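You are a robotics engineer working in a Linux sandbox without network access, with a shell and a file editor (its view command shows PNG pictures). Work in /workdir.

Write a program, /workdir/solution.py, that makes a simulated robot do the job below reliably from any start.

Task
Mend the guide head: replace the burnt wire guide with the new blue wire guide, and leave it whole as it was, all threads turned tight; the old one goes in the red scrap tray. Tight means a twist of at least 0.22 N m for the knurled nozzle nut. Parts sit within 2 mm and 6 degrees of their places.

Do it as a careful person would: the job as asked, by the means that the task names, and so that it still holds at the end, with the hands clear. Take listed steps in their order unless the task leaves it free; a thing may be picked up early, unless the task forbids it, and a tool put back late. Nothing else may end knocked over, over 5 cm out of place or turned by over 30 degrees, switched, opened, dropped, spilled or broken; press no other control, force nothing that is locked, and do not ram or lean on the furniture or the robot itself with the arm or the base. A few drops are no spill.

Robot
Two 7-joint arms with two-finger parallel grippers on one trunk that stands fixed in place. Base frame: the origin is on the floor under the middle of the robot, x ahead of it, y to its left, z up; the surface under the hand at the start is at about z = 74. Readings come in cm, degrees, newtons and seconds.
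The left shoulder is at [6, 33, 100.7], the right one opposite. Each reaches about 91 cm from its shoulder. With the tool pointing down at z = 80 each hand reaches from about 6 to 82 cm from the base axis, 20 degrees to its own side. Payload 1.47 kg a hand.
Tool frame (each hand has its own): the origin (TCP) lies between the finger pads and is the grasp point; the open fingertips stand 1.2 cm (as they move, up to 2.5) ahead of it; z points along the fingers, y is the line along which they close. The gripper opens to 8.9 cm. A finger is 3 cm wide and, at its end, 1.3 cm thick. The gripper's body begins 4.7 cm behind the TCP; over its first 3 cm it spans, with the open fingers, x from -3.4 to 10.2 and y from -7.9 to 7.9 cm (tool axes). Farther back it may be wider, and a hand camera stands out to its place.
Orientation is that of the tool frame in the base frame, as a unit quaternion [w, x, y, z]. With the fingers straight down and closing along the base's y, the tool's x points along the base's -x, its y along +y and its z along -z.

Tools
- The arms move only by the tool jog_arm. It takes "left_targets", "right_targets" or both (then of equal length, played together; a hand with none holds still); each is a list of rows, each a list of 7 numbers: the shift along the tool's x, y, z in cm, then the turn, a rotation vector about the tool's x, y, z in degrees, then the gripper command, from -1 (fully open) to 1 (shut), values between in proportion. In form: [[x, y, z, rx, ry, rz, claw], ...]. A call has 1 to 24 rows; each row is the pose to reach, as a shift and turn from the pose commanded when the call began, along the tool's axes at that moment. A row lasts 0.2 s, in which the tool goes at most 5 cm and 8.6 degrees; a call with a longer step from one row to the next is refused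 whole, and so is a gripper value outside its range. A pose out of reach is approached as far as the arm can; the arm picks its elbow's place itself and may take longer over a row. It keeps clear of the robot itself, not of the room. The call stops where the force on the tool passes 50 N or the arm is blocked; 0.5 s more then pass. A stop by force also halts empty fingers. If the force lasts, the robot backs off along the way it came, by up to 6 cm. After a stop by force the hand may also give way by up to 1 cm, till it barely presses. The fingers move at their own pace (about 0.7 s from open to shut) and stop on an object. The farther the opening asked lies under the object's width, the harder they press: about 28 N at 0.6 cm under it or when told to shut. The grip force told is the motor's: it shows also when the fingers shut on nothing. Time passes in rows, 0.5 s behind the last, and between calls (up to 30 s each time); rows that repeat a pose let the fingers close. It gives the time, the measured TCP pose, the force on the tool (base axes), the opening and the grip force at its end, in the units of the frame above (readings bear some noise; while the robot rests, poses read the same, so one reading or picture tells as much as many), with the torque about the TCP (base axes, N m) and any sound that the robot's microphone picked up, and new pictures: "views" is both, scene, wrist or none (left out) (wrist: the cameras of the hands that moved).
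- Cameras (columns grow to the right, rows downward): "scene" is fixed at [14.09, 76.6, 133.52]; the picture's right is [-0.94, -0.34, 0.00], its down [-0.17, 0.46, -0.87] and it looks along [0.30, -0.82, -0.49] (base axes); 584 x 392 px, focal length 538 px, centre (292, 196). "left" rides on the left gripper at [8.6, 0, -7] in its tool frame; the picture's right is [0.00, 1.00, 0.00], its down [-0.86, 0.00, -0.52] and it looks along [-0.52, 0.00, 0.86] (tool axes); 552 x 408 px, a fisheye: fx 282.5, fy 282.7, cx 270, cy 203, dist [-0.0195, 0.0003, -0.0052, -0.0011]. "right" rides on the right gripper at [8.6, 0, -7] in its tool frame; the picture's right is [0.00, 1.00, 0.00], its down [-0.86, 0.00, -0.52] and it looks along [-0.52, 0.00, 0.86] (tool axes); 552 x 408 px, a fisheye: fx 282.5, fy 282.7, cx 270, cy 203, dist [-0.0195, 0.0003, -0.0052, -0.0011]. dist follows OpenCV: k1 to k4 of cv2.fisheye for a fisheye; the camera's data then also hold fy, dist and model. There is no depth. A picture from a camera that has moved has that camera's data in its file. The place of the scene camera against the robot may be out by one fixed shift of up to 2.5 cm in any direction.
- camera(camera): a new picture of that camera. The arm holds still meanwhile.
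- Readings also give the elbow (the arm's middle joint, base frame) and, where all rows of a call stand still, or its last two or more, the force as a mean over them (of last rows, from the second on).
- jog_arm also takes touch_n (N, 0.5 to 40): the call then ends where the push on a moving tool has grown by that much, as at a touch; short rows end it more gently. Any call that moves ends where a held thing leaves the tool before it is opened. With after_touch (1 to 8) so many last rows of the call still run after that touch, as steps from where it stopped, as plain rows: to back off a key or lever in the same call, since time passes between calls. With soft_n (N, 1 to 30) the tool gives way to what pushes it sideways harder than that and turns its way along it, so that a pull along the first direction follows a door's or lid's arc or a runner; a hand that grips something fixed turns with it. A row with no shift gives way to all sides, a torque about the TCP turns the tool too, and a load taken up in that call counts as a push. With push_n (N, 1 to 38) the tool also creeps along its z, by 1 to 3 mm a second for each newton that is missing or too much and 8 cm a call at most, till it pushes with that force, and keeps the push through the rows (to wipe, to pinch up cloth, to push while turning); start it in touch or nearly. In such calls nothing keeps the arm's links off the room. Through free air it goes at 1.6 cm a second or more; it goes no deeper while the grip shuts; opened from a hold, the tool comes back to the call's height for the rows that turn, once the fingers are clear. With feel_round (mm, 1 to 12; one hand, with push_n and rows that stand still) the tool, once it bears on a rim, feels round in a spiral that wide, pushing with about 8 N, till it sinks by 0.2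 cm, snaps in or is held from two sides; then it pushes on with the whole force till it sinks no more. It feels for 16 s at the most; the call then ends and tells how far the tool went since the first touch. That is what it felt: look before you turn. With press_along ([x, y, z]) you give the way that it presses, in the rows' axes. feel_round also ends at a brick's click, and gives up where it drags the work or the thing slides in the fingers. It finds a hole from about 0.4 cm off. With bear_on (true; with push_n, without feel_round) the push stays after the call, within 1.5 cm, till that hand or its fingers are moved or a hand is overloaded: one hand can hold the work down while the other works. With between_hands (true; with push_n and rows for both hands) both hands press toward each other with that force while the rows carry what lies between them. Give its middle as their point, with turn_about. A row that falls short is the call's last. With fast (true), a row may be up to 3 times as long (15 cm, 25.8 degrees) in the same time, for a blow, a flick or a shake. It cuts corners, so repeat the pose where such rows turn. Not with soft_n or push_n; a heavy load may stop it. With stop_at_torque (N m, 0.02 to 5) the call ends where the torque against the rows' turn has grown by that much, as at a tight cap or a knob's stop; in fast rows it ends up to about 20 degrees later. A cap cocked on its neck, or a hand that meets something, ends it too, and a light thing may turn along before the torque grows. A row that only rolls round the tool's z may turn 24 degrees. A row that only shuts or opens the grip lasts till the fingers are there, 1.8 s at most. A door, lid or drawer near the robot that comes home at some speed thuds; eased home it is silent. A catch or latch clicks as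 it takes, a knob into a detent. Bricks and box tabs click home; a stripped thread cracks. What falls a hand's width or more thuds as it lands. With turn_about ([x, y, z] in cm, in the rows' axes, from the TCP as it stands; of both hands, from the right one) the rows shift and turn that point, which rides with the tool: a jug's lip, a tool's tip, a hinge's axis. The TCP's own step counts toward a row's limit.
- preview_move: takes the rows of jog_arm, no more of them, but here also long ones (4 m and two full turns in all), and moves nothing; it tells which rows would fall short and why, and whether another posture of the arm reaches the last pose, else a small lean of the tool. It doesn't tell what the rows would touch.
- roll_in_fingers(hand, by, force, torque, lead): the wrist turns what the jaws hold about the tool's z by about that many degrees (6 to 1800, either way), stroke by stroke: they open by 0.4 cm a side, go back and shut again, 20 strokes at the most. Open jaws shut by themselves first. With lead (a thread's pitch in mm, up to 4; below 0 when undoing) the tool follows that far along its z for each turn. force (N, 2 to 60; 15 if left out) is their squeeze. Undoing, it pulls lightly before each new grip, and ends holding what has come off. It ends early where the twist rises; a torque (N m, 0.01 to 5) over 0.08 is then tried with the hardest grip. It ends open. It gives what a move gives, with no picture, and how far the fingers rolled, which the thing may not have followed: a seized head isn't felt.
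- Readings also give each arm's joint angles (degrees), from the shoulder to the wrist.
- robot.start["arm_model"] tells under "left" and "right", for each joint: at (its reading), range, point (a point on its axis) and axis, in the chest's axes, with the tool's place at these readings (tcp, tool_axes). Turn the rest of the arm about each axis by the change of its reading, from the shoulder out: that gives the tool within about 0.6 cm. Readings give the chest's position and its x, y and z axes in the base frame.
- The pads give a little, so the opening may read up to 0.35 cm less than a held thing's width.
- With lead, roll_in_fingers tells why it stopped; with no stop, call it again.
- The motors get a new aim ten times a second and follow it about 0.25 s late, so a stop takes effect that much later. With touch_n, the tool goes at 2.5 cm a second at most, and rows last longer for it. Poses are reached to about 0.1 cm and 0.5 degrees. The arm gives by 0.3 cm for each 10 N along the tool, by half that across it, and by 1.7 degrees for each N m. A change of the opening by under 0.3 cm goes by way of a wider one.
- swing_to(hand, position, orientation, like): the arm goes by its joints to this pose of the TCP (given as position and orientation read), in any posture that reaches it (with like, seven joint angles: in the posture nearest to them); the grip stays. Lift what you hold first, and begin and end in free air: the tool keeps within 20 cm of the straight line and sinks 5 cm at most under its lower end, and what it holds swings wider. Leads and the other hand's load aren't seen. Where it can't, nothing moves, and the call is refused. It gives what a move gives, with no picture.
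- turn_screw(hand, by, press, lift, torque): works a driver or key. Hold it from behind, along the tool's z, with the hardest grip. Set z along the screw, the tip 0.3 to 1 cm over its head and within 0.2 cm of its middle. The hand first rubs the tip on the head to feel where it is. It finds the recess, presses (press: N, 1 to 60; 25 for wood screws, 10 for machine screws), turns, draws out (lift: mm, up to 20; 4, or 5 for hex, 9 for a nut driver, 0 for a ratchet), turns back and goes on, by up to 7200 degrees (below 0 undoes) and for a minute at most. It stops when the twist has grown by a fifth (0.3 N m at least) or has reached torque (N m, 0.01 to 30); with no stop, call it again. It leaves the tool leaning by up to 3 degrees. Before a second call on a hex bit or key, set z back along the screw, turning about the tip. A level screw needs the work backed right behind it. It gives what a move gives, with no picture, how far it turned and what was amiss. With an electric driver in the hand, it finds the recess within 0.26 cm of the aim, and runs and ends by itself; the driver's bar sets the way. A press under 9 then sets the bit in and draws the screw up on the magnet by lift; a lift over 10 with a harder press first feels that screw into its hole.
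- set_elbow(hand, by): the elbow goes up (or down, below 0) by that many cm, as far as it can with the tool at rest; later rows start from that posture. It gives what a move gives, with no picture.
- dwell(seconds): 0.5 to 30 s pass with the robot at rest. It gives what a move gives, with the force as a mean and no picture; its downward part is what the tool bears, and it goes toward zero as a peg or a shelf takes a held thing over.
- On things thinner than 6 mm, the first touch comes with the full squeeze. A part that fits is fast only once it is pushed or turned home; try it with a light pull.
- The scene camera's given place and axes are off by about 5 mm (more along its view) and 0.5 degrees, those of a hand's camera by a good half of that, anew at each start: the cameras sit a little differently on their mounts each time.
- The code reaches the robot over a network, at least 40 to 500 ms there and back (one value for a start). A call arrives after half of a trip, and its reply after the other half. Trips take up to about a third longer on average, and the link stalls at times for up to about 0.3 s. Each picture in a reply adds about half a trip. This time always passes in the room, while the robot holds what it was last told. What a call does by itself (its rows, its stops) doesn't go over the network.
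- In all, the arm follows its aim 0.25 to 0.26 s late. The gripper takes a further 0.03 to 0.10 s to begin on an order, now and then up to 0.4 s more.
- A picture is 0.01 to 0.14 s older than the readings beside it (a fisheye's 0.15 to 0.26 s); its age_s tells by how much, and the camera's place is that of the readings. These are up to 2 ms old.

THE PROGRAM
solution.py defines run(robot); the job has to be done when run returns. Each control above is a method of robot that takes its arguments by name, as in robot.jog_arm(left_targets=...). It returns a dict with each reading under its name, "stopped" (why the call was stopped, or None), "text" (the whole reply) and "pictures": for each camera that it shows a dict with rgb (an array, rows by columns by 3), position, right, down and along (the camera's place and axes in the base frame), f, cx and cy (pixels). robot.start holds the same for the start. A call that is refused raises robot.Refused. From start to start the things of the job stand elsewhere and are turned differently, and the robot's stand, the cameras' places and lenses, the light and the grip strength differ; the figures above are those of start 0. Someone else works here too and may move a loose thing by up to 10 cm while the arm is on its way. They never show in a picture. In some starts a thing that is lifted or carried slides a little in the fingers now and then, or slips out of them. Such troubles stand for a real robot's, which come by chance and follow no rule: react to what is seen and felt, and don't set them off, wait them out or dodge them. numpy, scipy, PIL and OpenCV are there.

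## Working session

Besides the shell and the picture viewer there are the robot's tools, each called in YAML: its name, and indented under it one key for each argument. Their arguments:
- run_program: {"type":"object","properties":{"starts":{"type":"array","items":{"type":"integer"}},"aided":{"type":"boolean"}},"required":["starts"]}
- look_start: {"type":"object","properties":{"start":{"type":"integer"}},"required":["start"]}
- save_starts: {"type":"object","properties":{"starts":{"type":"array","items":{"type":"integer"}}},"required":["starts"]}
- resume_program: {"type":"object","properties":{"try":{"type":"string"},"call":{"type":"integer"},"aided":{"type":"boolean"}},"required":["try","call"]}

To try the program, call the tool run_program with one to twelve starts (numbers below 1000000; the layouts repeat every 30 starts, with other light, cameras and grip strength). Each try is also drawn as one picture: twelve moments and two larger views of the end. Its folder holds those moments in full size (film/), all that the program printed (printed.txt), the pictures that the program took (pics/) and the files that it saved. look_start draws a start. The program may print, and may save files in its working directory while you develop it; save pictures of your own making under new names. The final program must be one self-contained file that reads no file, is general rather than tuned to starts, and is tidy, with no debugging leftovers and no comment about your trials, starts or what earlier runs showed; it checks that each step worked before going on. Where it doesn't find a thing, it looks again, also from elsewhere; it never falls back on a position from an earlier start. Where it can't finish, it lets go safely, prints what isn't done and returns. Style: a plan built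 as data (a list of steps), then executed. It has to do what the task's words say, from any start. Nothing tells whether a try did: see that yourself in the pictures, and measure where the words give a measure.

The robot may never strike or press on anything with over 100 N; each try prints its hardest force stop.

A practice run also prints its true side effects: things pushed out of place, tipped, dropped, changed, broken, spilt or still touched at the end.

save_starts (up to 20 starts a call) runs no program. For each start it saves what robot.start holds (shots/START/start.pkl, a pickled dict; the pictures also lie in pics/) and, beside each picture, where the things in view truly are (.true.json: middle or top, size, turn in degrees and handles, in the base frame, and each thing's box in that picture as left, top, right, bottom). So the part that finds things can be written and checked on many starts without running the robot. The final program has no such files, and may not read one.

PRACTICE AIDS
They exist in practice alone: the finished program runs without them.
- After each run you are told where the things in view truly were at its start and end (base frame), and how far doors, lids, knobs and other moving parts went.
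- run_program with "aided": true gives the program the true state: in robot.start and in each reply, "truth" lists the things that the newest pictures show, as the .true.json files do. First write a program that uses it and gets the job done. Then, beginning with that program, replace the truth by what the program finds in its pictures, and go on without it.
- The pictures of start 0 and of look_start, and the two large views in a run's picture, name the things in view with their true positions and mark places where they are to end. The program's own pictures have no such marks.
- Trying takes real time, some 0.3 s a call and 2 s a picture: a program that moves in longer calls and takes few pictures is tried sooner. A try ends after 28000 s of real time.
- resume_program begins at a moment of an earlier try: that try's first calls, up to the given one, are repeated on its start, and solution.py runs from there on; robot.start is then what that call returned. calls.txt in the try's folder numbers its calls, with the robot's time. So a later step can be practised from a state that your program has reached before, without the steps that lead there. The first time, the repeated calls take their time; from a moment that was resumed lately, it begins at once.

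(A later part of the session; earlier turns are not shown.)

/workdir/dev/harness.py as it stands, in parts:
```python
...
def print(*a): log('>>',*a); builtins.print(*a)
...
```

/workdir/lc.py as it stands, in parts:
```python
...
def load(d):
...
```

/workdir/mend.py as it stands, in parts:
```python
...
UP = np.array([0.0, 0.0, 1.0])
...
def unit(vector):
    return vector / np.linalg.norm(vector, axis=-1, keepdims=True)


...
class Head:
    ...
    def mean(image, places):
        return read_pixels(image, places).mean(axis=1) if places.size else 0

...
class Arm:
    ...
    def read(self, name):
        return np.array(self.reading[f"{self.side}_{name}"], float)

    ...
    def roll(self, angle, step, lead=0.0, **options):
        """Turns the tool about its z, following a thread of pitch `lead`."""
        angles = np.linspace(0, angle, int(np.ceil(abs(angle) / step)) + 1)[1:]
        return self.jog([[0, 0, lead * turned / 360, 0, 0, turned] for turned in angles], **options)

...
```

```bash
cd /workdir; cat -n src/5_job.py | sed -n 1,420p
```

```text
     1	
     2	
     3	TIGHT_TORQUE = 0.36
     4	STROKE = 240
     5	SEEN = 0.25
     6	SURE = 0.32
     7	
     8	
     9	@dataclass
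    10	class Hold:
    11	    """A part in the fingers: its pose in the tool frame and the opening that frees it."""
    12	    part: Part
    13	    local: Pose
    14	    opening: float
    15	
    16	    def pose(self, position, axes):
    17	        return Pose(position + axes @ self.local.foot, axes @ self.local.axis)
    18	
    19	    def points(self, stance):
    20	        return surface_points(self.part, self.pose(stance.position, stance.axes))
    21	
    22	
    23	class Job:
    24	    """The steps of PLAN, and what is known about the scene while they run."""
    25	
    26	    def __init__(self, robot):
    27	        self.arms = [Arm(robot, "right"), Arm(robot, "left")]
    28	        self.arm = self.arms[0]
    29	        self.board_z = 75.0
    30	        self.head = self.tray = self.ground = self.hold = None
    31	        self.stack = [OLD_GUIDE, RING, NOZZLE, NUT]
    32	        self.loose = {}
    33	        self.views = []
    34	        self.scrapped = False
    35	
    36	    # What is where
    37	
    38	    def pose(self, part):
    39	        """The part's pose; it is searched for if that is not known."""
    40	        if part not in self.stack and part not in self.loose:
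    41	            self.locate(part)
    42	        return self.head.seat(part) if part in self.stack else self.loose[part]
    43	
    44	    def forget(self, part):
    45	        self.loose.pop(part, None)
    46	        if part in self.stack:
    47	            self.stack.remove(part)
    48	
    49	    def in_tray(self, point):
    50	        return bool(self.tray) and self.ground.footprint(rectangle(*self.tray, 4.7, 3.7))[self.ground.cells(point)]
    51	
    52	    def obstacles(self, *without):
    53	        poses = {part: self.pose(part) for part in (*self.stack, *self.loose) if part not in without}
    54	        return Obstacles(self.ground, self.head, self.tray, poses)
    55	
    56	    def look_from(self, place, twist, height=24.0, pitch=0.0):
    57	        """Takes a picture from high over `place`."""
    58	        arm, z = self.arm, self.board_z + height
    59	        self.mind_posture()
    60	        if arm.position[2] < z - 1:
    61	            self.rise(z)
    62	        arm.set_opening(FULL_OPENING)
    63	        arm.move(arm.within_reach(arm.over(np.r_[place[:2], z], twist, pitch)), tolerance=None)
    64	        return arm.look()
    65	
    66	    def look_round(self, place):
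    67	        twists = sorted((45, 130, 215, 300), reverse=bool(self.arm.twist(self.arm.stance) > 180))
    68	        return [self.look_from(place, twist) for twist in twists]
    69	
    70	    def find_head(self, guess):
    71	        """Looks for the head round `guess`, then all over the bench."""
    72	        for place in [guess] + [np.array([x, y, self.board_z]) for x in (38, 58) for y in (0, -25, 25)]:
    73	            quality, head = spot_head(self.look_from(place, 45), np.r_[place[:2], self.board_z], 22)
    74	            if quality > 0.45:
    75	                return head
    76	        raise Trouble("the guide head is not in sight")
    77	
    78	    def track_head(self, view):
    79	        """Follows a small shift of the head."""
    80	        head, _, agreeing = adjust_head(self.head, [view], self.arm.mount, HEAD_MARKS, False)
    81	        if agreeing < 4:
    82	            raise Trouble("the head is not where it was")
    83	        if np.linalg.norm(head.foot - self.head.foot) > 0.07:
    84	            self.head = head
    85	
    86	    def survey(self):
    87	        """Looks at everything afresh."""
    88	        head = self.find_head(self.head.foot)
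    89	        views = self.look_round(head.foot)
    90	        self.head, _, agreeing = adjust_head(head, views, self.arm.mount, HEAD_MARKS, False)
    91	        if agreeing < 10:
    92	            raise Trouble("the head cannot be made out")
    93	        self.map_ground(views)
    94	
    95	    def map_ground(self, views):
    96	        self.views = views
    97	        self.tray = find_tray(views, self.head.foot)
    98	        for part, pose in list(self.loose.items()):
    99	            if max(score(part, pose, [view], blur=1)[0] for view in views) < SURE:
   100	                self.forget(part)
   101	        self.ground = Ground(views, self.head, self.tray, self.loose)
   102	
   103	    def lookouts(self):
   104	        """Places to search from: over the head, then in rings round it."""
   105	        yield self.head.foot
   106	        for radius in (16, 30):
   107	            for angle in (90, 270, 0, 180):
   108	                yield self.head.point(radius * heading(angle) * (0.6, 1, 1))
   109	
   110	    def locate(self, part):
   111	        """Searches for a part by colour and shape, and makes sure of its pose from nearby."""
   112	        if not self.views:
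   113	            self.survey()
   114	        rejected = []
   115	        for number, lookout in enumerate(self.lookouts()):
   116	            views = self.look_round(lookout) if number else self.views
   117	            for place in likely_places(part, views, self.obstacles(), 6):
   118	                if any(np.linalg.norm(place - other) < 2.5 for other in rejected):
   119	                    continue
   120	                quality, guess = free_fit(part, place, self.clearest(part, place, views), 40, 2)
   121	                if quality > SEEN:
   122	                    near_views = self.examine(part, guess.at(part.height / 2))
   123	                    if near_views:
   124	                        self.ground = Ground(self.views + near_views, self.head, self.tray, self.loose)
   125	                        return
   126	                    rejected.append(place)
   127	        raise Trouble(f"the {part.name} is not in sight")
   128	
   129	    def examine(self, part, middle):
   130	        """Records the part if near views show it at about `middle`, and then returns these views."""
   131	        views = self.look_closely(middle)
   132	        quality, pose = free_fit(part, middle, views, 25, 6)
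   133	        if quality < SURE:
   134	            return []
   135	        self.record(part, pose)
   136	        return views
   137	
   138	    @staticmethod
   139	    def clearest(part, place, views):
   140	        """The three views that show most of the part's colour at `place`."""
   141	        patch = level_grid(place, part.radius, 0.2)
   142	        return sorted(views, key=lambda view: -view.sample(view.likeness(part.colour), patch).mean())[:3]
   143	
   144	    def look_closely(self, place):
   145	        """Pictures of `place` from a hand's breadth above it, from three sides."""
   146	        arm, views = self.arm, []
   147	        for twist in sorted((50, 170, 290), reverse=bool(arm.twist(arm.stance) > 180)):
   148	            stance = arm.within_reach(arm.over(place + 9 * UP, twist))
   149	            self.travel(stance.shifted(max(1.5 - self.obstacles().hand_gap(stance, arm.opening, 1.5), 0) * UP),
   150	                        tolerance=None)
   151	            views.append(arm.look())
   152	        return views
   153	
   154	    def record(self, part, pose):
   155	        """Notes a part's pose, set right if it sits in the head or stands on level ground."""
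   156	        level = self.ground.level[self.ground.cells(pose.foot)]
   157	        if pose.tilt < 5 and np.linalg.norm(pose.foot - self.head.seat(part).foot) < 0.25:
   158	            self.stack.append(part)
   159	        elif pose.tilt < 10 and abs(pose.foot[2] - level) < 0.3:
   160	            self.loose[part] = Pose(np.r_[pose.at(part.height / 2)[:2], level], UP)
   161	        else:
   162	            self.loose[part] = pose
   163	
   164	    def sight(self, part, pose, view, reach, least=SEEN):
   165	        """The pose in which `view` shows a part that should be near `pose`."""
   166	        quality, seen = slide_fit(part, pose, [view], LEVEL, reach)
   167	        if quality < least:
   168	            self.forget(part)
   169	            raise Trouble(f"the {part.name} is not where it was")
   170	        return seen
   171	
   172	    def check_seat(self, part, view, redo=None):
   173	        seat = self.head.seat(part)
   174	        quality, seen = slide_fit(part, seat, [view], LEVEL, 0.8)
   175	        if quality < SEEN or np.linalg.norm(seen.foot - seat.foot) > 0.2:
   176	            self.forget(part)
   177	            raise Trouble(f"the {part.name} does not sit in its place", redo)
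   178	
   179	    # Moving, taking and putting
   180	
   181	    def rise(self, z):
   182	        """Goes straight up, gently at first."""
   183	        arm = self.arm
   184	        start = arm.stance
   185	        if z - start.position[2] > 0.5 and arm.feel_to(start.at_height(min(z, start.position[2] + 2.5)), 0.3, 7):
   186	            raise Trouble("something holds the hand down")
   187	        arm.move(start.at_height(z), tolerance=None)
   188	
   189	    def mind_posture(self):
   190	        """Brings back an elbow that has wandered far aside; the hand goes high up for it."""
   191	        if abs(self.arm.read("joint angles")[2]) > 50:
   192	            self.rise(self.board_z + 33)
   193	            self.arm.swing_elbow_up()
   194	
   195	    def travel(self, goal, tolerance=0.3):
   196	        """Goes up as far as the way needs, across, and gently down to `goal`."""
   197	        arm, obstacles = self.arm, self.obstacles()
   198	        start, goal = arm.stance, arm.unwound(goal)
   199	        if np.linalg.norm((goal.position - start.position)[:2]) > 0.5 or np.abs(goal.axes - start.axes).max() > 0.1:
   200	            z = max(start.position[2], goal.position[2])
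   201	            for share in np.linspace(0, 1, 40):
   202	                stance = arm.within_reach(start.toward(goal, share).at_height(z))
   203	                lowest = hand_points(arm.opening)[0] @ stance.axes.T + stance.position
   204	                if self.hold:
   205	                    lowest = np.vstack([lowest, self.hold.points(stance)])
   206	                z -= min(0, obstacles.hand_gap(stance, arm.opening, 1.0) - 1.0, obstacles.gap(lowest, 1.0) - 1.3,
   207	                         lowest[:, 2].min() - self.board_z - 3.8)
   208	            self.rise(z)
   209	            arm.move(goal.at_height(z), tolerance=None)
   210	        if arm.feel_to(goal, 0.5):
   211	            raise Trouble("the hand touched something on its way down")
   212	        if tolerance:
   213	            arm.move(goal, tolerance)
   214	
   215	    def take(self, part, grasp):
   216	        """Grips a part, looking again from just above it and once more before the fingers shut."""
   217	        arm, pose = self.arm, self.pose(part)
   218	        self.views = []
   219	        self.mind_posture()
   220	        arm.set_opening(grasp.opening)
   221	        self.travel(grasp.stance.shifted(5 * UP))
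   222	        view = arm.look()
   223	        if part in self.stack:
   224	            self.track_head(view)
   225	        seen = self.sight(part, pose, view, 1.5)
   226	        if np.linalg.norm(seen.foot - pose.foot) > 0.7:
   227	            self.forget(part)
   228	            raise Trouble(f"the {part.name} has moved")
   229	        stance = grasp.stance.shifted(seen.foot - pose.foot)
   230	        arm.move(stance.shifted(5 * UP), tolerance=0.1)
   231	        if arm.feel_to(stance, 0.25):
   232	            if arm.position[2] - stance.position[2] > 0.3:
   233	                self.forget(part)
   234	                raise Trouble(f"the fingers touched something beside the {part.name}")
   235	            stance = stance.at_height(arm.position[2] + 0.12)
   236	        pose, seen = seen, self.sight(part, seen, arm.look(), 0.6, least=SEEN / 2)
   237	        arm.move(stance.shifted(seen.foot - pose.foot), tolerance=0.05)
   238	        self.forget(part)
   239	        arm.grip(min(grasp.width, part.width), grasp.width)
   240	        local = Pose((seen.foot - arm.position) @ arm.axes, seen.axis @ arm.axes)
   241	        if abs(local.axis[1]) < 0.15:
   242	            local.axis = unit(local.axis * (1, 0, 1))
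   243	        local.foot[1] -= local.at(part.height / 2)[1]
   244	        self.hold = Hold(part, local, grasp.opening)
   245	
   246	    def ways_to_take(self, part, *without):
   247	        pose = self.pose(part)
   248	        obstacles = self.obstacles(part, *without)
   249	        return grasps(part, pose, self.arm, obstacles) or grasps(part, pose, self.arm, obstacles, skew_attitudes)
   250	
   251	    def best_grasp(self, part):
   252	        """The best way to take a part; another part that is in the way is moved first."""
   253	        options = self.ways_to_take(part)
   254	        for other in [] if options else [other for other in self.loose if other is not part]:
   255	            if self.ways_to_take(part, other) and self.ways_to_take(other):
   256	                self.shift(other, self.ways_to_take(other)[0])
   257	                options = self.ways_to_take(part)
   258	                break
   259	        if not options:
   260	            self.forget(part)
   261	            raise Trouble(f"the fingers cannot get at the {part.name}")
   262	        return options[0]
   263	
   264	    def shift(self, part, grasp):
   265	        """Brings a part to a free place."""
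   266	        self.take(part, grasp)
   267	        self.park(grasp.put_pitch, grasp.leaves_upright)
   268	
   269	    def held_pose(self, view):
   270	        """The pose of the held part, allowing for a slide down the fingers."""
   271	        arm, hold = self.arm, self.hold
   272	        expected = hold.pose(arm.position, arm.axes)
   273	        _, pose = slide_fit(hold.part, Pose(expected.foot - 0.3 * UP, expected.axis), [view], [UP], 0.5)
   274	        hold.local.foot = (pose.foot - arm.position) @ arm.axes
   275	        return pose
   276	
   277	    def put_stances(self, place, pitches, obstacles):
   278	        """Stances that rest the held part on `place`, the best first."""
   279	        arm, hold, found = self.arm, self.hold, []
   280	        for pitch in pitches:
   281	            for yaw in arm.yaw_for(place, 50) + np.arange(0, 360, 15):
   282	                stance = Stance(np.zeros(3), yaw, pitch)
   283	                middle = hold.pose(stance.position, stance.axes).at(hold.part.height / 2)
   284	                lowest = min(hold.points(stance)[:, 2].min(), (hand_points(hold.opening)[0] @ stance.axes[2]).min() - 0.1)
   285	                stance = stance.shifted(place - (middle[0], middle[1], lowest))
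   286	                if arm.reaches(stance):
   287	                    room = obstacles.room(stance, hold.opening)
   288	                    turn = abs(arm.twist(stance) - arm.twist(arm.stance))
   289	                    found += [(turn / 200 + abs(pitch) / 20 - 2 * room, stance)] if room >= 0.5 else []
   290	        return [stance for _, stance in sorted(found, key=lambda entry: entry[0])]
   291	
   292	    def put(self, stance, play):
   293	        """Lowers the held part till it bears, within `play` of `stance`, and lets go."""
   294	        arm, hold = self.arm, self.hold
   295	        self.travel(stance.shifted((play + 0.3) * UP))
   296	        if not arm.feel_to(stance.shifted(-play * UP), 0.12, 3):
   297	            raise Trouble(f"the {hold.part.name} found nothing to stand on")
   298	        self.release()
   299	        self.rise(arm.position[2] + 4)
   300	        return hold.pose(stance.position, stance.axes)
   301	
   302	    def release(self):
   303	        self.arm.set_opening(self.hold.opening)
   304	        self.hold, self.views = None, []
   305	
   306	    def park(self, pitch, upright=True):
   307	        """Sets the held part down on a free place; lying, it is laid so that it can be stood up."""
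   308	        arm, hold, obstacles = self.arm, self.hold, self.obstacles()
   309	        for place in islice(obstacles.free_places(arm, self.head), 25):
   310	            for stance in self.put_stances(place, [pitch], obstacles):
   311	                pose = hold.pose(stance.position, stance.axes)
   312	                following = upright or grasps(hold.part, pose, arm, obstacles)
   313	                if upright or following and following[0].leaves_upright and following[0].cost < 6:
   314	                    self.put(stance, 1.0)
   315	                    if upright and pitch == 0 and pose.tilt < 3:
   316	                        self.loose[hold.part] = Pose(np.r_[pose.foot[:2], place[2]], UP)
   317	                    else:
   318	                        self.examine(hold.part, pose.at(hold.part.height / 2))
   319	                    return
   320	        raise Trouble(f"there is no free place for the {hold.part.name}")
   321	
   322	    def take_upright(self, part):
   323	        """Grips a part from straight above; one that lies or stands badly is first stood on a free place."""
   324	        for _ in range(5):
   325	            grasp, pose = self.best_grasp(part), self.pose(part)
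   326	            level = self.ground.level[self.ground.cells(pose.foot)]
   327	            ready = pose.tilt == 0 and grasp.stance.pitch == 0 and (part in self.stack or pose.foot[2] == level)
   328	            if ready:
   329	                return self.take(part, grasp)
   330	            self.shift(part, grasp)
   331	        raise Trouble(f"the {part.name} cannot be stood up")
   332	
   333	    def stroke_ends(self):
   334	        """The yaws between which the wrist turns the nut, the lower one first."""
   335	        return sorted(self.arm.yaw_for(self.head.foot, twist) for twist in (50, 50 + STROKE))
   336	
   337	    def regrip_nut(self, yaw, z):
   338	        """Lets go of the nut, turns the hand to `yaw` and grips it again."""
   339	        arm = self.arm
   340	        if abs(arm.stance.yaw - yaw) < 10:
   341	            return
   342	        arm.set_opening(NUT.width + 1.2)
   343	        arm.roll(arm.stance.yaw - yaw, 20)
   344	        arm.move(Stance(np.r_[self.head.foot[:2], z], yaw), tolerance=0.04)
   345	        arm.grip(NUT.width, NUT.width)
   346	
   347	    def nut_grip_z(self):
   348	        return self.head.seat(NUT).foot[2] + NUT.grip_height + fingertip_reach(NUT.width)
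   349	
   350	    def take_nut(self):
   351	        """Grips the nut where it sits on the head."""
   352	        if NUT not in self.stack:
   353	            self.stack.append(NUT)
   354	        stance = self.arm.over(np.r_[self.head.foot[:2], self.nut_grip_z()])
   355	        self.take(NUT, Grasp(stance, NUT.width + 1.6, NUT.width, 0, True, 0))
   356	
   357	    def torque(self):
   358	        """The twist that the hand puts on the nut, as the mean of several readings."""
   359	        readings = []
   360	        for _ in range(4):
   361	            self.arm.jog(np.zeros((2, 6)))
   362	            readings.append(self.arm.read("torque")[2])
   363	        return abs(np.mean(readings))
   364	
   365	    # The steps
   366	
   367	    def prepare(self):
   368	        """Picks the arm, finds the head, measures the camera's mount on it and finds the rest."""
   369	        centre = np.array([45.0, 0.0, self.board_z])
   370	        board = np.vstack([centre] + [board_points(arm.first_view, centre) for arm in self.arms])
   371	
   372	        def covered(arm):
   373	            distances = np.linalg.norm((board - arm.shoulder)[:, :2], axis=1)
   374	            return np.mean((distances > 28) & (distances < 70))
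   375	
   376	        for arm, other in sorted((self.arms, self.arms[::-1]), key=lambda pair: -covered(pair[0])):
   377	            other.rest()
   378	            self.arm = arm
   379	            head = self.find_head(board.mean(axis=0))
   380	            if arm.reaches(arm.over(head.foot + 15 * UP)):
   381	                break
   382	        else:
   383	            raise Trouble("the head is out of reach")
   384	        views = self.look_round(head.foot)
   385	        near_views = [self.look_from(head.foot, twist, 18.5, pitch) for twist, pitch in ((190, -20), (110, 0), (45, 20))]
   386	        self.head, arm.mount, agreeing = adjust_head(head, views + near_views, arm.mount, HEAD_MARKS + [ORIFICE], True)
   387	        if agreeing < 25:
   388	            raise Trouble("the head cannot be made out")
   389	        self.board_z = self.head.foot[2]
   390	        arm.board_colour = views[0].balance()
   391	        for view in views:
   392	            view.board_colour = arm.board_colour
   393	        self.map_ground(views)
   394	        self.pose(NEW_GUIDE)
   395	
   396	    def unscrew(self, nut):
   397	        """Turns the nut until a light pull lifts it; it stays in the fingers."""
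   398	        arm = self.arm
   399	        self.take_nut()
   400	        for stroke in range(10):
   401	            self.regrip_nut(self.stroke_ends()[0], self.nut_grip_z() + 0.1 * min(stroke, 4))
   402	            if arm.roll(-STROKE, 15, THREAD_PITCH):
   403	                raise Trouble("the nut does not turn")
   404	            if stroke >= 4 and not arm.feel_to(arm.stance.shifted(0.7 * UP), 0.1):
   405	                self.hold.local.foot[:2] = 0
   406	                return
   407	        raise Trouble("the nut does not come off")
   408	
   409	    def set_aside(self, part):
   410	        """Takes a part off the head and stands it on the board."""
   411	        if self.hold:
   412	            return self.park(0)
   413	        if np.linalg.norm((self.pose(part).foot - self.head.foot)[:2]) < 12:
   414	            self.shift(part, self.best_grasp(part))
   415	
   416	    def scrap(self, part):
   417	        """Lays the part on the floor of the red tray."""
   418	        arm = self.arm
   419	        if self.scrapped:
   420	            return
```

```bash
cd /workdir; cat -n src/5_job.py | sed -n 416,570p; cat dev/harness.py dev/drops.py dev/d1.py; cat sm.py cl.py; ls runs
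```

```text
   416	    def scrap(self, part):
   417	        """Lays the part on the floor of the red tray."""
   418	        arm = self.arm
   419	        if self.scrapped:
   420	            return
   421	        if self.in_tray(self.pose(part).foot) and not self.ways_to_take(part):
   422	            return
   423	        self.take(part, self.best_grasp(part))
   424	        for _ in range(3):
   425	            if not self.tray:
   426	                raise Trouble("the red tray is not in sight")
   427	            stances = self.put_stances(self.tray[0] + 0.2 * UP, range(-45, 31, 5), self.obstacles())
   428	            if not stances:
   429	                raise Trouble("the red tray is out of reach")
   430	            self.travel(stances[0].shifted(9 * UP))
   431	            before, self.tray = self.tray, find_tray([arm.look()], self.head.foot)
   432	            if self.tray and np.linalg.norm(self.tray[0] - before[0]) < 1.2:
   433	                break
   434	        else:
   435	            raise Trouble("the red tray does not stay in place")
   436	        pose = self.put(stances[0], 1.5)
   437	        inside = level_grid(pose.at(part.height / 2), 2.5, 0.2)
   438	        view = arm.look()
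   439	        if view.sample(view.likeness("red"), inside).mean() < 0.2:
   440	            raise Trouble(f"the {part.name} is not in the tray")
   441	        self.scrapped = True
   442	
   443	    def fit(self, part):
   444	        """Puts a part into the head, down to its seat."""
   445	        arm = self.arm
   446	        self.pose(part)
   447	        if part in self.stack:
   448	            return
   449	        self.take_upright(part)
   450	        hold = self.hold
   451	        yaw = self.stroke_ends()[1] if part is NUT else arm.yaw_for(self.head.foot, 50)
   452	
   453	        def over_seat(height):
   454	            axes = Stance(self.head.foot, yaw).axes
   455	            return Stance(self.head.seat(part).foot + height * UP - axes @ hold.local.foot, yaw)
   456	
   457	        top = max([HEAD_BLOCKS[-1][2]] + [below.seat_height + below.height for below in self.stack])
   458	        self.travel(arm.within_reach(over_seat(top - part.seat_height + 2.5).shifted(3.5 * heading(yaw))))
   459	        view = arm.look()
   460	        self.track_head(view)
   461	        for below in self.stack[-1:]:
   462	            self.check_seat(below, view, redo=("fit", below))
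   463	        self.held_pose(view)
   464	        self.travel(over_seat(top - part.seat_height + 0.8), tolerance=0.05)
   465	        self.held_pose(arm.look())
   466	        if not arm.feel_to(over_seat(part.entry_depth + 0.25), 0.15):
   467	            arm.move(over_seat(part.entry_depth + 0.25), tolerance=0.025)
   468	            arm.feel_to(over_seat(-0.4), 0.1)
   469	        depth = self.head.seat(part).foot[2] + (0.65 if part is NUT else 0.2)
   470	        if self.held_pose(arm.look()).foot[2] > depth:
   471	            arm.jog(np.zeros((2, 6)), push_n=8, feel_round=3)
   472	            if self.held_pose(arm.look()).foot[2] > depth:
   473	                raise Trouble(f"the {part.name} does not go in")
   474	        if part is not NUT:
   475	            self.release()
   476	            self.stack.append(part)
   477	            self.rise(arm.position[2] + 4)
   478	            self.check_seat(part, arm.look())
   479	
   480	    def tighten(self, nut):
   481	        """Runs the nut down, brings it to torque in small steps and checks how it sits."""
   482	        arm = self.arm
   483	        if not self.hold:
   484	            self.take_nut()
   485	        for stroke in range(12):
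   486	            self.regrip_nut(self.stroke_ends()[1], self.nut_grip_z() + 0.1 * max(4 - stroke, 0))
   487	            if not arm.roll(STROKE, 15, THREAD_PITCH, stop_at_torque=0.12):
   488	                continue
   489	            for _ in range(12):
   490	                torque = self.torque()
   491	                if torque >= TIGHT_TORQUE:
   492	                    break
   493	                arm.roll(np.clip((TIGHT_TORQUE - torque) / 0.05, 1.5, 3), 1)
   494	            if torque >= TIGHT_TORQUE:
   495	                break
   496	        else:
   497	            raise Trouble("the nut does not get tight")
   498	        self.release()
   499	        self.stack.append(nut)
   500	        self.rise(arm.position[2] + 6)
   501	        view = arm.look()
   502	        self.track_head(view)
   503	        self.check_seat(nut, view, redo=("unscrew", nut))
   504	        print(f"The nut is tight at {torque:.2f} N m.")
   505	
   506	    # After trouble, and at the end
   507	
   508	    def recover(self):
   509	        """Sets down what the hand still holds, and has the scene looked at afresh."""
   510	        arm = self.arm
   511	        if self.hold and not arm.held_width:
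   512	            self.hold = None
   513	        if self.hold:
   514	            try:
   515	                self.park(arm.stance.pitch)
   516	            except Trouble:
   517	                if self.hold and arm.held_width:
   518	                    arm.feel_to(arm.stance.at_height(self.board_z), 0.3, 3)
   519	                    self.release()
   520	                self.hold = None
   521	        self.rise(arm.position[2] + 3)
   522	        if self.ground:
   523	            self.survey()
   524	
   525	    def withdraw(self):
   526	        self.rise(max(self.arm.position[2], self.board_z + 26))
   527	        self.arm.set_opening(FULL_OPENING)
   528	
   529	
   530	def describe(step):
   531	    return " ".join([step[0].replace("_", " ")] + [part.name for part in step[1:]])
   532	
   533	
   534	def run(robot):
   535	    job = Job(robot)
   536	    index, troubles, unsettled = 0, Counter(), False
   537	    while index < len(PLAN) and max(troubles.values(), default=0) < 4 and sum(troubles.values()) < 20:
   538	        action, *parts = PLAN[index]
   539	        try:
   540	            if unsettled:
   541	                job.recover()
   542	                unsettled = False
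   543	            getattr(job, action)(*parts)
   544	            index += 1
   545	        except (Trouble, robot.Refused) as trouble:
   546	            report = f"{describe(PLAN[index])}: {trouble}"
   547	            print(report)
   548	            troubles[report] += 1
   549	            unsettled = True
   550	            if getattr(trouble, "redo", None):
   551	                index = PLAN.index(trouble.redo)
   552	    for last_step in [job.recover] * bool(job.hold) + [job.withdraw]:
   553	        try:
   554	            last_step()
   555	        except (Trouble, robot.Refused) as trouble:
   556	            print(f"withdraw: {trouble}")
   557	    if index < len(PLAN):
   558	        print("Not done:", "; ".join(describe(step) for step in PLAN[index:]))
   559	    else:
   560	        print("Done: the new guide is in the head and the burnt one in the tray.")


# ---- development harness ----
import pickle, traceback, time, builtins
_OUT=open('out.txt','w')
def log(*a):
    _OUT.write(' '.join(np.array2string(x,precision=2,suppress_small=True) if isinstance(x,np.ndarray) else (f'{x:.2f}' if isinstance(x,(float,np.floating)) else str(x)) for x in a)+'\n'); _OUT.flush()
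def print(*a): log('>>',*a); builtins.print(*a)
_KEYS={'knurled':NUT,'jet':NOZZLE,'retaining':RING,'burnt':OLD_GUIDE,'blue':NEW_GUIDE}
class _Proxy:
    def __init__(s,r): s.r=r; s.start=r.start; s.Refused=r.Refused; s.calls=[]; s.truth={}; s.hook=None; s.note(r.start)
    def note(s,rep):
        for t in rep.get('truth') or []:
            if 'centre' in t and not any(x in t['name'] for x in('case','board','leaf')): s.truth[t['name'].split()[0]]=t
    def __getattr__(s,n):
        def f(**k):
            if s.hook and n=='jog_arm': s.hook(k)
            rep=getattr(s.r,n)(**k); s.note(rep); c=dict(rep)
            c['pictures']={m:{**{a:b for a,b in P.items() if a!='rgb'},'png':cv2.imencode('.png',P['rgb'])[1]} for m,P in (rep.get('pictures') or {}).items()}
            s.calls.append((n,k,c))
            if rep.get('stopped') and 'limit' in rep['stopped']: log('   FORCE STOP',len(s.calls),rep['stopped'])
            if 'out of reach' in rep.get('text',''): log('   short',len(s.calls),[l for l in rep['text'].split('\n') if 'out of reach' in l][0][-90:])
            return rep
        return f
def _truth(part):
    t=_P.truth.get([k for k in _KEYS if _KEYS[k] is part][0]); return (np.array(t['centre']),t['tilt']) if t else (np.zeros(3),None)
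def _wrap(cls,name,before=None,after=None):
    g=getattr(cls,name) if cls else globals()[name]
    def f(*a,**k):
        if before: before(*a,**k)
        t=time.time(); r=g(*a,**k)
        if after: after(r,time.time()-t,*a,**k)
        return r
    setattr(cls,name,f) if cls else globals().__setitem__(name,f)
for _n in {s[0] for s in PLAN}|{'recover','survey','locate'}:
    _wrap(Job,_n,lambda j,*p,_n=_n: log(f'[{len(_P.calls)}] t',j.arm.reading['time_s'],_n,*[x.name for x in p]))
def _cmp(part,pose):
    c,t=_truth(part); m=pose.at(part.height/2); return ('at',m,'tilt',round(pose.tilt))+(('err',m-c,'true tilt',t) if t is not None else ())
_wrap(None,'slide_fit',after=lambda r,dt,part,pose,views,d,reach: log(f'    [{len(_P.calls)}] slide',part.name.split()[-1],len(d),reach,'q',r[0],'moved',r[1].foot-pose.foot,*_cmp(part,r[1])[4:]))
_wrap(None,'free_fit',after=lambda r,dt,part,mid,views,sp,keep: log(f'    [{len(_P.calls)}] free',sp,'q',r[0],*_cmp(part,r[1]),'dt',dt))
_wrap(None,'adjust_head',after=lambda r,dt,head,views,mount,marks,cal: log(f'    [{len(_P.calls)}] head',r[0].foot,float(r[0].yaw),'moved',r[0].foot-head.foot,'n',r[2],*((r[1]-mount,) if cal else ())))
_wrap(None,'spot_head',after=lambda r,dt,*a: log('    spot',r[0],r[1].foot,r[1].yaw))
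_wrap(None,'find_tray',after=lambda r,dt,*a: log('    tray',*(r or [None]),_P.truth.get('red',{}).get('centre')))
_wrap(Job,'take',lambda j,part,g: log(f'  [{len(_P.calls)}] take',j.arm.side,g.stance.position,'twist',j.arm.twist(g.stance),'pitch',g.stance.pitch,'put',float(g.put_pitch),g.leaves_upright,'open',g.opening,'cost',float(g.cost)),lambda r,dt,j,*a: log('    hold',j.hold.local.foot,'w',j.arm.held_width))
_wrap(Job,'put',lambda j,st,play: log(f'  [{len(_P.calls)}] put',st.position,'twist',j.arm.twist(st),'pitch',float(st.pitch)))
_wrap(Job,'held_pose',after=lambda r,dt,j,v: log('      held vs seat',r.foot-j.head.seat(j.hold.part).foot,'F',j.arm.read('contact_force')))
_wrap(Job,'torque',after=lambda r,dt,j: log('      torque',r,[c[2][j.arm.side+'_torque'][2] for c in _P.calls[-4:]],'yaw',j.arm.stance.yaw))
_wrap(Arm,'jog',lambda a,rows,views='none',**k: 'feel_round' in k and log('      FEEL ROUND'))
_run=run
def setup(): pass
def run(robot):
    global _P
    _P=_Proxy(robot); setup()
    try: _run(_P)
    except Exception:
        log(traceback.format_exc()); builtins.print('EXC',traceback.format_exc()[-400:])
    finally:
        pickle.dump((robot.start,_P.calls),open('calls.pkl','wb'))

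# forced drops (development only)
import zlib
def setup():
    seed=zlib.crc32(np.array(_P.start['right_position']).tobytes())+SEED
    rng=np.random.default_rng(seed); state={'job':None,'step':None,'todo':{}}
    for step in DROPS(rng): state['todo'][step]=state['todo'].get(step,0)+1
    for _n in ('set_aside','scrap','fit'):
        _wrap(Job,_n,lambda j,p,_n=_n: state.update(job=j,step=(_n,p),n=0))
    def hook(k):
        j=state['job']
        if not j or not j.hold or not state['todo'].get(state['step']) or 'touch_n' in k or 'push_n' in k: return
        rows=k[j.arm.side+'_targets']; far=np.linalg.norm(rows[-1][:3])
        if far<3 or rows[-1][6]<0.99: return
        if np.linalg.norm(rows[-1][:2])<2 and rng.random()<0.7: return
        if state['step'][0]=='fit' and np.linalg.norm(rows[-1][:2])>5 and rng.random()<0.3: return
        state['todo'][state['step']]-=1
        i=int(rng.integers(0,max(len(rows)-1,1))); i=(0 if state['step'][0]!='fit' else max(len(rows)-3,0)) if rng.random()<0.4 else i; claw=1-2*(j.arm.held_width+0.7)/FULL_OPENING
        while len(rows)<min(i+7,24): rows.append(list(rows[-1]))
        for r in rows[i:i+3]: r[6]=float(claw)
        log('   DROP',len(_P.calls),state['step'][1].name,'row',i,'of',len(rows),j.arm.position+j.arm.axes@np.array(rows[i][:3]))
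    _P.hook=hook
SEED=1
def DROPS(rng):
    S=[('set_aside',NUT),('set_aside',NOZZLE),('set_aside',RING),('scrap',OLD_GUIDE),('fit',NEW_GUIDE),('fit',RING),('fit',NOZZLE),('fit',NUT)]
    return [S[i] for i in rng.permutation(8)[:3]]
import sys,re,glob
run=sys.argv[1]
for d in sorted(glob.glob(f'runs/{run}_start*')):
    T=open(d+'/out.txt').read().split('\n'); print('==',d, 'left' if any('take left' in l for l in T) else 'right')
    for l in T:
        q=re.search(r'slide \w+ 2 .* q ([\d.]+)',l)
        if l.startswith('>>') or 'FEEL' in l or 'FORCE' in l or 'short' in l or 'Error' in l or 'free 20' in l or (q and float(q[1])<0.26) or ('take' in l and ('pitch 0' not in l or 'True' not in l)) or ('put [' in l and 'pitch 0.00' not in l) or 'DROP' in l: print(l[:170])
    print('   torque',[l.split()[1] for l in T if 'torque' in l and '>>' not in l])
import pickle,numpy as np,sys
d,side,a,b=sys.argv[1],sys.argv[2],int(sys.argv[3]),int(sys.argv[4])
st,calls=pickle.load(open(f'runs/{d}/calls.pkl','rb'))
for i in range(a,b):
    n,k,c=calls[i]
    kk=' '.join(f'{x}={y}' if 'targets' not in x else f'{len(y)}x{np.round(y[-1],1).tolist()}' for x,y in k.items() if x!='views')
    print(i+1,kk,'|',c[side+'_position'],'F',c[side+'_contact_force'],'w',c[side+'_width'],(np.round(c[side+'_joint angles']).astype(int).tolist() if len(sys.argv)>5 else ''),(c['stopped'] or '')[:60],c.get('sound') or '')
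002_start1
004_start0
005_start0
006_start0
007_start0
008_start0
009_start1
009_start12
009_start2
009_start4
009_start5
009_start9
010_start1
010_start12
010_start2
010_start4
010_start5
010_start9
011_start0
012_start0
013_start10
013_start11
013_start13
013_start14
013_start15
013_start17
013_start19
013_start22
013_start26
013_start27
013_start28
013_start8
014_start6
015_start10
015_start11
015_start13
015_start14
015_start15
015_start16
015_start7
015_start8
016_start1
017_start18
017_start20
017_start3
017_start7
018_start1
019_start16
019_start2
019_start4
019_start9
020_start2
021_start0
021_start10
021_start11
021_start12
021_start13
021_start5
021_start6
021_start8
```

```bash
cd /workdir; for d in runs/016* runs/017* runs/019* runs/021*; do echo $d; grep -h "torque" $d/out.txt | cut -c1-110; done; ls runs/021_start11; grep -n -i -A22 "DROP.*ring" runs/021_start11/out.txt | cut -c1-190 | head -70
```

```text
runs/016_start1
      torque 0.12
      torque 0.15
      torque 0.39
      torque 0.23
      torque 0.28
      torque 0.50
      torque 0.38
runs/017_start18
      torque 0.20 [-0.23, -0.12, -0.29, -0.18] yaw 152.12
      torque 0.40 [0.55, 0.32, 0.34, 0.37] yaw 150.09
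runs/017_start20
      torque 0.16 [-0.24, -0.13, -0.14, -0.12] yaw 152.34
      torque 0.14 [0.12, 0.16, 0.07, 0.22] yaw 149.62
      torque 0.21 [0.23, 0.16, 0.34, 0.1] yaw 146.65
      torque 0.32 [0.51, 0.22, 0.35, 0.2] yaw 143.75
      torque 0.40 [0.6, 0.38, 0.41, 0.21] yaw 142.30
runs/017_start3
      torque 0.08 [0.08, -0.22, 0.04, -0.22] yaw -129.59
      torque 0.17 [0.2, 0.16, 0.21, 0.1] yaw -132.20
      torque 0.19 [0.32, 0.23, 0.09, 0.12] yaw -135.23
      torque 0.16 [0.28, 0.33, 0.11, -0.1] yaw -138.16
      torque 0.26 [0.25, 0.2, 0.38, 0.2] yaw -140.99
      torque 0.39 [0.52, 0.29, 0.43, 0.3] yaw -142.91
runs/017_start7
      torque 0.01 [-0.29, 0.26, 0.1, -0.03] yaw 154.93
      torque 0.05 [-0.25, -0.04, 0.08, -0.01] yaw 151.87
      torque 0.01 [-0.22, -0.02, 0.16, 0.03] yaw 148.90
      torque 0.33 [0.6, 0.18, 0.47, 0.07] yaw 146.28
      torque 0.38 [0.38, 0.62, 0.25, 0.27] yaw 144.98
runs/019_start16
      torque 0.07 [-0.08, -0.22, -0.11, 0.12] yaw 144.36
      torque 0.17 [-0.04, 0.17, 0.24, 0.31] yaw 141.46
      torque 0.11 [0.2, -0.24, 0.14, 0.35] yaw 138.67
      torque 0.22 [0.4, -0.02, 0.02, 0.46] yaw 135.59
      torque 0.30 [0.22, 0.55, 0.53, -0.11] yaw 133.08
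      torque 0.34 [0.34, 0.32, 0.28, 0.4] yaw 131.48
      torque 0.41 [0.42, 0.42, 0.31, 0.48] yaw 130.10
runs/019_start2
      torque 0.00 [-0.15, 0.19, 0.0, -0.06] yaw -103.97
      torque 0.08 [-0.02, 0.15, 0.15, 0.04] yaw -106.67
      torque 0.08 [0.35, -0.12, 0.23, -0.15] yaw -109.70
      torque 0.17 [0.31, 0.27, 0.14, -0.05] yaw -112.43
      torque 0.38 [0.38, 0.39, 0.45, 0.31] yaw -115.42
runs/019_start4
runs/019_start9
runs/021_start0
      torque 0.09 [-0.18, -0.16, -0.07, 0.06] yaw 77.91
      torque 0.10 [0.27, 0.1, -0.03, 0.08] yaw 75.05
      torque 0.20 [0.33, 0.25, 0.24, -0.02] yaw 72.02
      torque 0.30 [0.43, 0.3, 0.3, 0.19] yaw 69.48
      torque 0.38 [0.52, 0.5, 0.31, 0.19] yaw 67.98
runs/021_start10
      torque 0.18 [-0.21, -0.22, -0.18, -0.12] yaw -107.73
      torque 0.10 [0.33, 0.03, 0.0, 0.04] yaw -110.11
      torque 0.20 [0.32, 0.1, 0.43, -0.06] yaw -113.26
      torque 0.28 [0.33, 0.08, 0.29, 0.43] yaw -116.15
      torque 0.25 [0.03, 0.51, -0.07, 0.53] yaw -117.48
      torque 0.47 [0.72, 0.6, 0.34, 0.23] yaw -119.59
runs/021_start11
runs/021_start12
      torque 0.03 [0.01, -0.07, 0.02, -0.07] yaw 147.26
      torque 0.17 [0.16, 0.24, 0.18, 0.11] yaw 144.98
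      torque 0.25 [0.17, 0.29, 0.19, 0.34] yaw 141.72
      torque 0.20 [0.3, 0.26, 0.04, 0.21] yaw 139.61
      torque 0.18 [0.1, 0.32, 0.05, 0.26] yaw 136.57
      torque 0.46 [0.57, 0.59, 0.64, 0.04] yaw 133.69
runs/021_start13
      torque 0.10 [-0.17, -0.12, -0.04, -0.05] yaw -113.67
      torque 0.11 [0.22, 0.32, -0.26, 0.14] yaw -116.24
      torque 0.02 [0.13, -0.18, 0.33, -0.22] yaw -119.49
      torque 0.22 [0.33, 0.27, 0.42, -0.14] yaw -122.26
      torque 0.22 [0.5, 0.17, -0.09, 0.28] yaw -124.82
      torque 0.27 [0.37, 0.07, 0.52, 0.1] yaw -127.38
      torque 0.33 [0.64, 0.16, 0.4, 0.12] yaw -129.59
      torque 0.35 [0.41, 0.47, 0.48, 0.06] yaw -131.33
      torque 0.32 [0.41, 0.56, -0.01, 0.32] yaw -132.71
      torque 0.34 [0.53, 0.14, 0.27, 0.41] yaw -134.10
      torque 0.19 [0.03, 0.41, 0.06, 0.26] yaw -135.69
      torque 0.14 [0.38, 0.44, -0.13, -0.15] yaw -138.78
      torque 0.20 [-0.03, 0.21, 0.25, 0.35] yaw -10.44
      torque 0.37 [0.61, 0.25, 0.23, 0.39] yaw -13.21
runs/021_start5
      torque 0.18 [-0.33, -0.16, -0.11, -0.13] yaw -104.29
      torque 0.14 [0.11, 0.13, 0.22, 0.12] yaw -106.83
      torque 0.47 [0.54, 0.5, 0.45, 0.39] yaw -109.79
runs/021_start6
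      torque 0.01 [-0.05, -0.17, 0.19, -0.01] yaw 134.82
      torque 0.10 [0.14, -0.01, -0.01, 0.28] yaw 131.84
      torque 0.05 [-0.01, -0.02, 0.12, 0.1] yaw 128.66
      torque 0.13 [0.36, -0.01, 0.26, -0.09] yaw 126.10
      torque 0.19 [0.15, 0.41, -0.02, 0.23] yaw 123.18
      torque 0.10 [0.65, -0.07, -0.06, -0.12] yaw 120.25
      torque 0.50 [0.68, 0.47, 0.57, 0.3] yaw 117.48
runs/021_start8
      torque 0.05 [-0.14, 0.04, -0.11, 0.01] yaw -98.19
      torque 0.07 [0.11, 0.08, 0.06, 0.05] yaw -101.03
      torque 0.10 [0.11, 0.1, 0.11, 0.08] yaw -104.13
      torque 0.12 [0.1, 0.12, 0.12, 0.14] yaw -106.99
      torque 0.18 [0.26, 0.18, 0.21, 0.08] yaw -110.11
      torque 0.07 [0.15, 0.1, 0.07, -0.02] yaw -113.10
      torque 0.01 [-0.05, 0.04, -0.04, 0.03] yaw -116.24
      torque 0.03 [-0.03, -0.05, 0.07, -0.1] yaw -118.92
      torque 0.17 [0.27, 0.12, 0.13, 0.17] yaw -121.85
      torque 0.13 [0.16, 0.19, 0.12, 0.05] yaw -125.08
      torque 0.34 [0.4, 0.41, 0.33, 0.21] yaw -127.79
      torque 0.39 [0.47, 0.51, 0.3, 0.27] yaw -129.07
calls.pkl
calls.txt
film
film.png
out.txt
pics
printed.txt
solution.py
30:   DROP 142 retaining ring row 3 of 10 [41.82 15.19 88.32]
31->> set aside retaining ring: the part left the fingers
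32-[144] t 302.40 recover
33-[146] t 305.90 survey
34-    spot 0.80 [32.76  7.81 75.06] 0
35-    [159] head [32.95  8.01 75.06] 0.12 moved [0.19 0.2  0.  ] n 32
36-    tray [34.44 -9.18 75.06] 167.91 [34.4, -9.0, 76.2]
37-[159] t 328.30 set_aside retaining ring
38-[159] t 328.30 locate retaining ring
39-    [159] free 40 q 1.02 at [40.88 14.31 75.62] tilt 1 err [-0.02  0.01  0.12] true tilt 0 dt 3.67
40-    [172] free 25 q 1.05 at [40.9  14.32 75.64] tilt 1 err [-0.    0.02  0.14] true tilt 0 dt 5.53
41-  [172] take right [40.9  14.32 77.74] twist 200.00 pitch 0 put 0.00 True open 4.80 cost -1.62
42-    [178] slide ring 2 1.50 q 0.97 moved [-0.02  0.02  0.  ] err [-0.02  0.03  0.11] true tilt 0
43-    [181] slide ring 2 0.60 q 0.76 moved [-0.02 -0.03  0.  ] err [-0.03  0.    0.11] true tilt 0
44-    hold [0.05 0.   2.65] w 3.29
45-  [186] put [43.91 16.99 77.71] twist 200.02 pitch 0.00
46-[195] t 409.30 scrap burnt wire guide
47-  [195] take right [32.95  8.01 85.86] twist 50.00 pitch 0 put 0.00 True open 2.90 cost -3.00
48-    [202] head [32.98  8.02 75.06] 0.14 moved [0.03 0.01 0.  ] n 8
49-    [202] slide guide 2 1.50 q 0.69 moved [ 0.02 -0.03  0.  ] err [-0.03 -0.02  0.11] true tilt 0
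50-    [207] slide guide 2 0.60 q 0.51 moved [ 0.05 -0.01  0.  ] err [ 0.02 -0.03  0.11] true tilt 0
51-    hold [-0.05  0.    4.45] w 1.26
52-    tray [ 34.13 -10.    75.06] 167.47 [34.4, -9.0, 76.2]
--
75:   DROP 284 retaining ring row 2 of 9 [39.55 11.9  89.65]
76->> fit retaining ring: the part left the fingers
77-[286] t 582.90 recover
78-[288] t 586.40 survey
79-    spot 0.84 [32.75  7.81 75.06] 0
80-    [301] head [32.94  8.02 75.06] 0.13 moved [0.19 0.21 0.  ] n 32
81-    tray [34.4  -9.16 75.06] 167.74 [34.4, -9.0, 76.2]
82-[301] t 608.00 fit retaining ring
83-[301] t 608.00 locate retaining ring
84-    [301] free 40 q 0.93 at [39.68 12.49 75.61] tilt 2 err [-0.02 -0.01  0.11] true tilt 0 dt 3.13
85-    [315] free 25 q 0.93 at [39.68 12.5  75.63] tilt 1 err [-0.02  0.    0.13] true tilt 0 dt 7.32
86-  [315] take right [40.76 12.86 77.82] twist 214.35 pitch 0 put 0.00 False open 3.99 cost 41.50
87-    [321] slide ring 2 1.50 q 0.92 moved [-0.02 -0.03  0.  ] err [-0.04 -0.03  0.11] true tilt 0
88-    [324] slide ring 2 0.60 q 0.73 moved [-0.03  0.02  0.  ] err [-0.07 -0.01  0.11] true tilt 0
89-    hold [-1.18  0.    2.79] w 3.27
90-    [337] head [32.99  8.03 75.06] 0.13 moved [0.05 0.01 0.  ] n 8
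91-    [337] slide guide 2 0.80 q 0.52 moved [ 0.03 -0.04  0.  ] err [-0.03 -0.03  0.11] true tilt 0
92-    [337] slide ring 1 0.50 q 0.80 moved [0.   0.   0.27] err [0.1  0.01 0.1 ] true tilt 0
93-      held vs seat [3.46 0.39 3.98] F [-0.1  0.4 -0.5]
94-    [346] slide ring 1 0.50 q 0.75 moved [0.  0.  0.3] err [0.08 0.04 0.02] true tilt 1
95-      held vs seat [0.03 0.03 2.31] F [ 0.5 -0.1 -0.4]
96-    [354] slide ring 1 0.50 q 0.61 moved [0.   0.   0.28] err [ 0.05  0.04 -0.01] true tilt 0
97-      held vs seat [ 0.01  0.02 -0.02] F [ 1.1  0.2 -0.6]
```

```bash
cd /workdir; cat jp.py; cat > bend.py <<'E'
import pickle,glob,numpy as np
exec(open('mend.py').read())
rows=[]
for d in sorted(glob.glob('runs/021_*'))+sorted(glob.glob('runs/019_*')):
    st,calls=pickle.load(open(d+'/calls.pkl','rb'))
    for n,k,c in calls:
        for side,sg in (('left',1),('right',-1)):
            if side+'_targets' not in k: continue
            R=Rotation.from_quat(np.roll(c[side+'_orientation'],-1)).as_matrix(); p=np.array(c[side+'_position']); z=R[:,2]
            sh=np.array([6,33*sg,100.7]); J=c[side+'_joint angles']; e=np.array(c[side+'_elbow'])
            span=p-24.7*z-sh
            out=unit(span*(1,1,0))
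            side_v=unit(span-(span@z)*z); w=span-7.6*side_v
            D=np.linalg.norm(w); el=np.degrees(np.arcsin(w[2]/D))
            a,b=29.8,36.5
            g=np.degrees(np.arccos(np.clip((b*b+D*D-a*a)/(2*b*D),-1,1)))
            fore=el-g   # forearm elevation
            tool=np.degrees(np.arctan2(z[2],z@out)); tool=tool-360 if tool>90 else tool
            rows.append((fore-tool,J[5],J[4],J[2],np.linalg.norm(e-sh),D,J[3],np.degrees(np.arcsin(z@np.cross(UP,out)))))
A=np.array(rows); print(A[:,4].mean(),A[:,4].std())
for lo in range(-20,140,10):
    m=(A[:,0]>=lo)&(A[:,0]<lo+10)
    if m.any(): print(lo,m.sum(),'J6',np.percentile(A[m,1],[0,10,50,90,100]).round(),'|J5|',np.percentile(abs(A[m,2]),[0,50,90,100]).round())
E
python3 bend.py; python3 -c "
import pickle
st=pickle.load(open('shots/0/start.pkl','rb')); 
for j in st['arm_model']['right']['joints'] if isinstance(st['arm_model']['right'],dict) and 'joints' in st['arm_model']['right'] else st['arm_model']['right'].items(): print(j)"
```

```text
import pickle,numpy as np,sys,glob
for d in sys.argv[2:]:
    st,calls=pickle.load(open(f'runs/{d}/calls.pkl','rb')); side='left' if 'take left' in open(f'runs/{d}/out.txt').read() else 'right'
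    C=[c for n,k,c in calls[:int(sys.argv[1])] if side+'_elbow' in c]
    J=np.array([c[side+'_joint angles'] for c in C]); E=np.array([c[side+'_elbow'] for c in C]); s=max(len(C)//36,1)
    print(d,side,'min elbow z',E[:,2].min(),'min x',E[:,0].min(),'J1 range',J[:,0].min(),J[:,0].max()); print('  J1',J[::s,0].round().astype(int).tolist()); print('  J3',J[::s,2].round().astype(int).tolist()); print('  Ez',E[::s,2].round().astype(int).tolist())
29.76237918452672 0.15589331349631583
-20 10 J6 [-8. -8. 25. 61. 61.] |J5| [  6.  56. 107. 107.]
-10 22 J6 [-28.  -6.  -3.  50.  57.] |J5| [  2.   6. 141. 142.]
0 14 J6 [-15. -12.  20.  20.  53.] |J5| [  3.  93. 137. 140.]
10 33 J6 [-54. -53.  18.  57.  63.] |J5| [ 16.  75. 108. 109.]
20 44 J6 [-58.  12.  17.  63.  63.] |J5| [ 16.  34.  86. 111.]
30 32 J6 [18. 21. 26. 38. 63.] |J5| [ 0. 29. 49. 79.]
40 461 J6 [25. 28. 33. 53. 83.] |J5| [ 0. 11. 59. 81.]
50 3220 J6 [-95.  41.  46.  68. 118.] |J5| [  0.  10.  61. 170.]
60 3076 J6 [-96.  48.  54.  85. 133.] |J5| [  0.  13.  64. 139.]
70 977 J6 [-93.  59.  67.  89. 122.] |J5| [  0.   8.  51. 149.]
80 1193 J6 [ 67.  68.  74. 102. 157.] |J5| [  0.  14.  59. 129.]
90 322 J6 [ 76.  80.  90. 115. 140.] |J5| [  0.  32.  50. 142.]
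100 35 J6 [ 89.  92.  97. 122. 129.] |J5| [ 2. 22. 39. 42.]
110 5 J6 [ 97.  97.  99. 103. 104.] |J5| [ 2. 10. 12. 14.]
120 8 J6 [119. 119. 120. 122. 123.] |J5| [63. 68. 68. 68.]
130 1 J6 [128. 128. 128. 128. 128.] |J5| [69. 69. 69. 69.]
('at', [35.99, -10.07, 3.64, 112.33, 0.65, 77.72, -140.59])
('range', [[-175.0, 175.0], [-116.0, 118.0], [-175.0, 175.0], [-3.0, 181.0], [-175.0, 175.0], [-95.0, 178.0], [-175.0, 175.0]])
('point', [[6.0, -33.0, 0.0], [6.0, -33.0, 0.0], [1.85, -36.01, 28.85], [5.83, -32.71, 29.76], [32.9, -10.34, 30.05], [32.9, -10.34, 30.05], [38.77, -5.51, 20.35]])
('axis', [[0.0, 0.0, 1.0], [-0.5876, 0.8091, 0.0], [-0.1415, -0.1028, 0.9846], [-0.637, 0.7708, -0.0111], [0.7547, 0.6206, -0.2127], [-0.6351, 0.7724, 0.0], [0.0, 0.0001, -1.0]])
('slides', [False, False, False, False, False, False, False])
('tcp', [38.77, -5.51, 5.37])
('tool_axes', [[-1.0, -0.0004, 0.0], [-0.0004, 1.0, 0.0001], [0.0, 0.0001, -1.0]])
```

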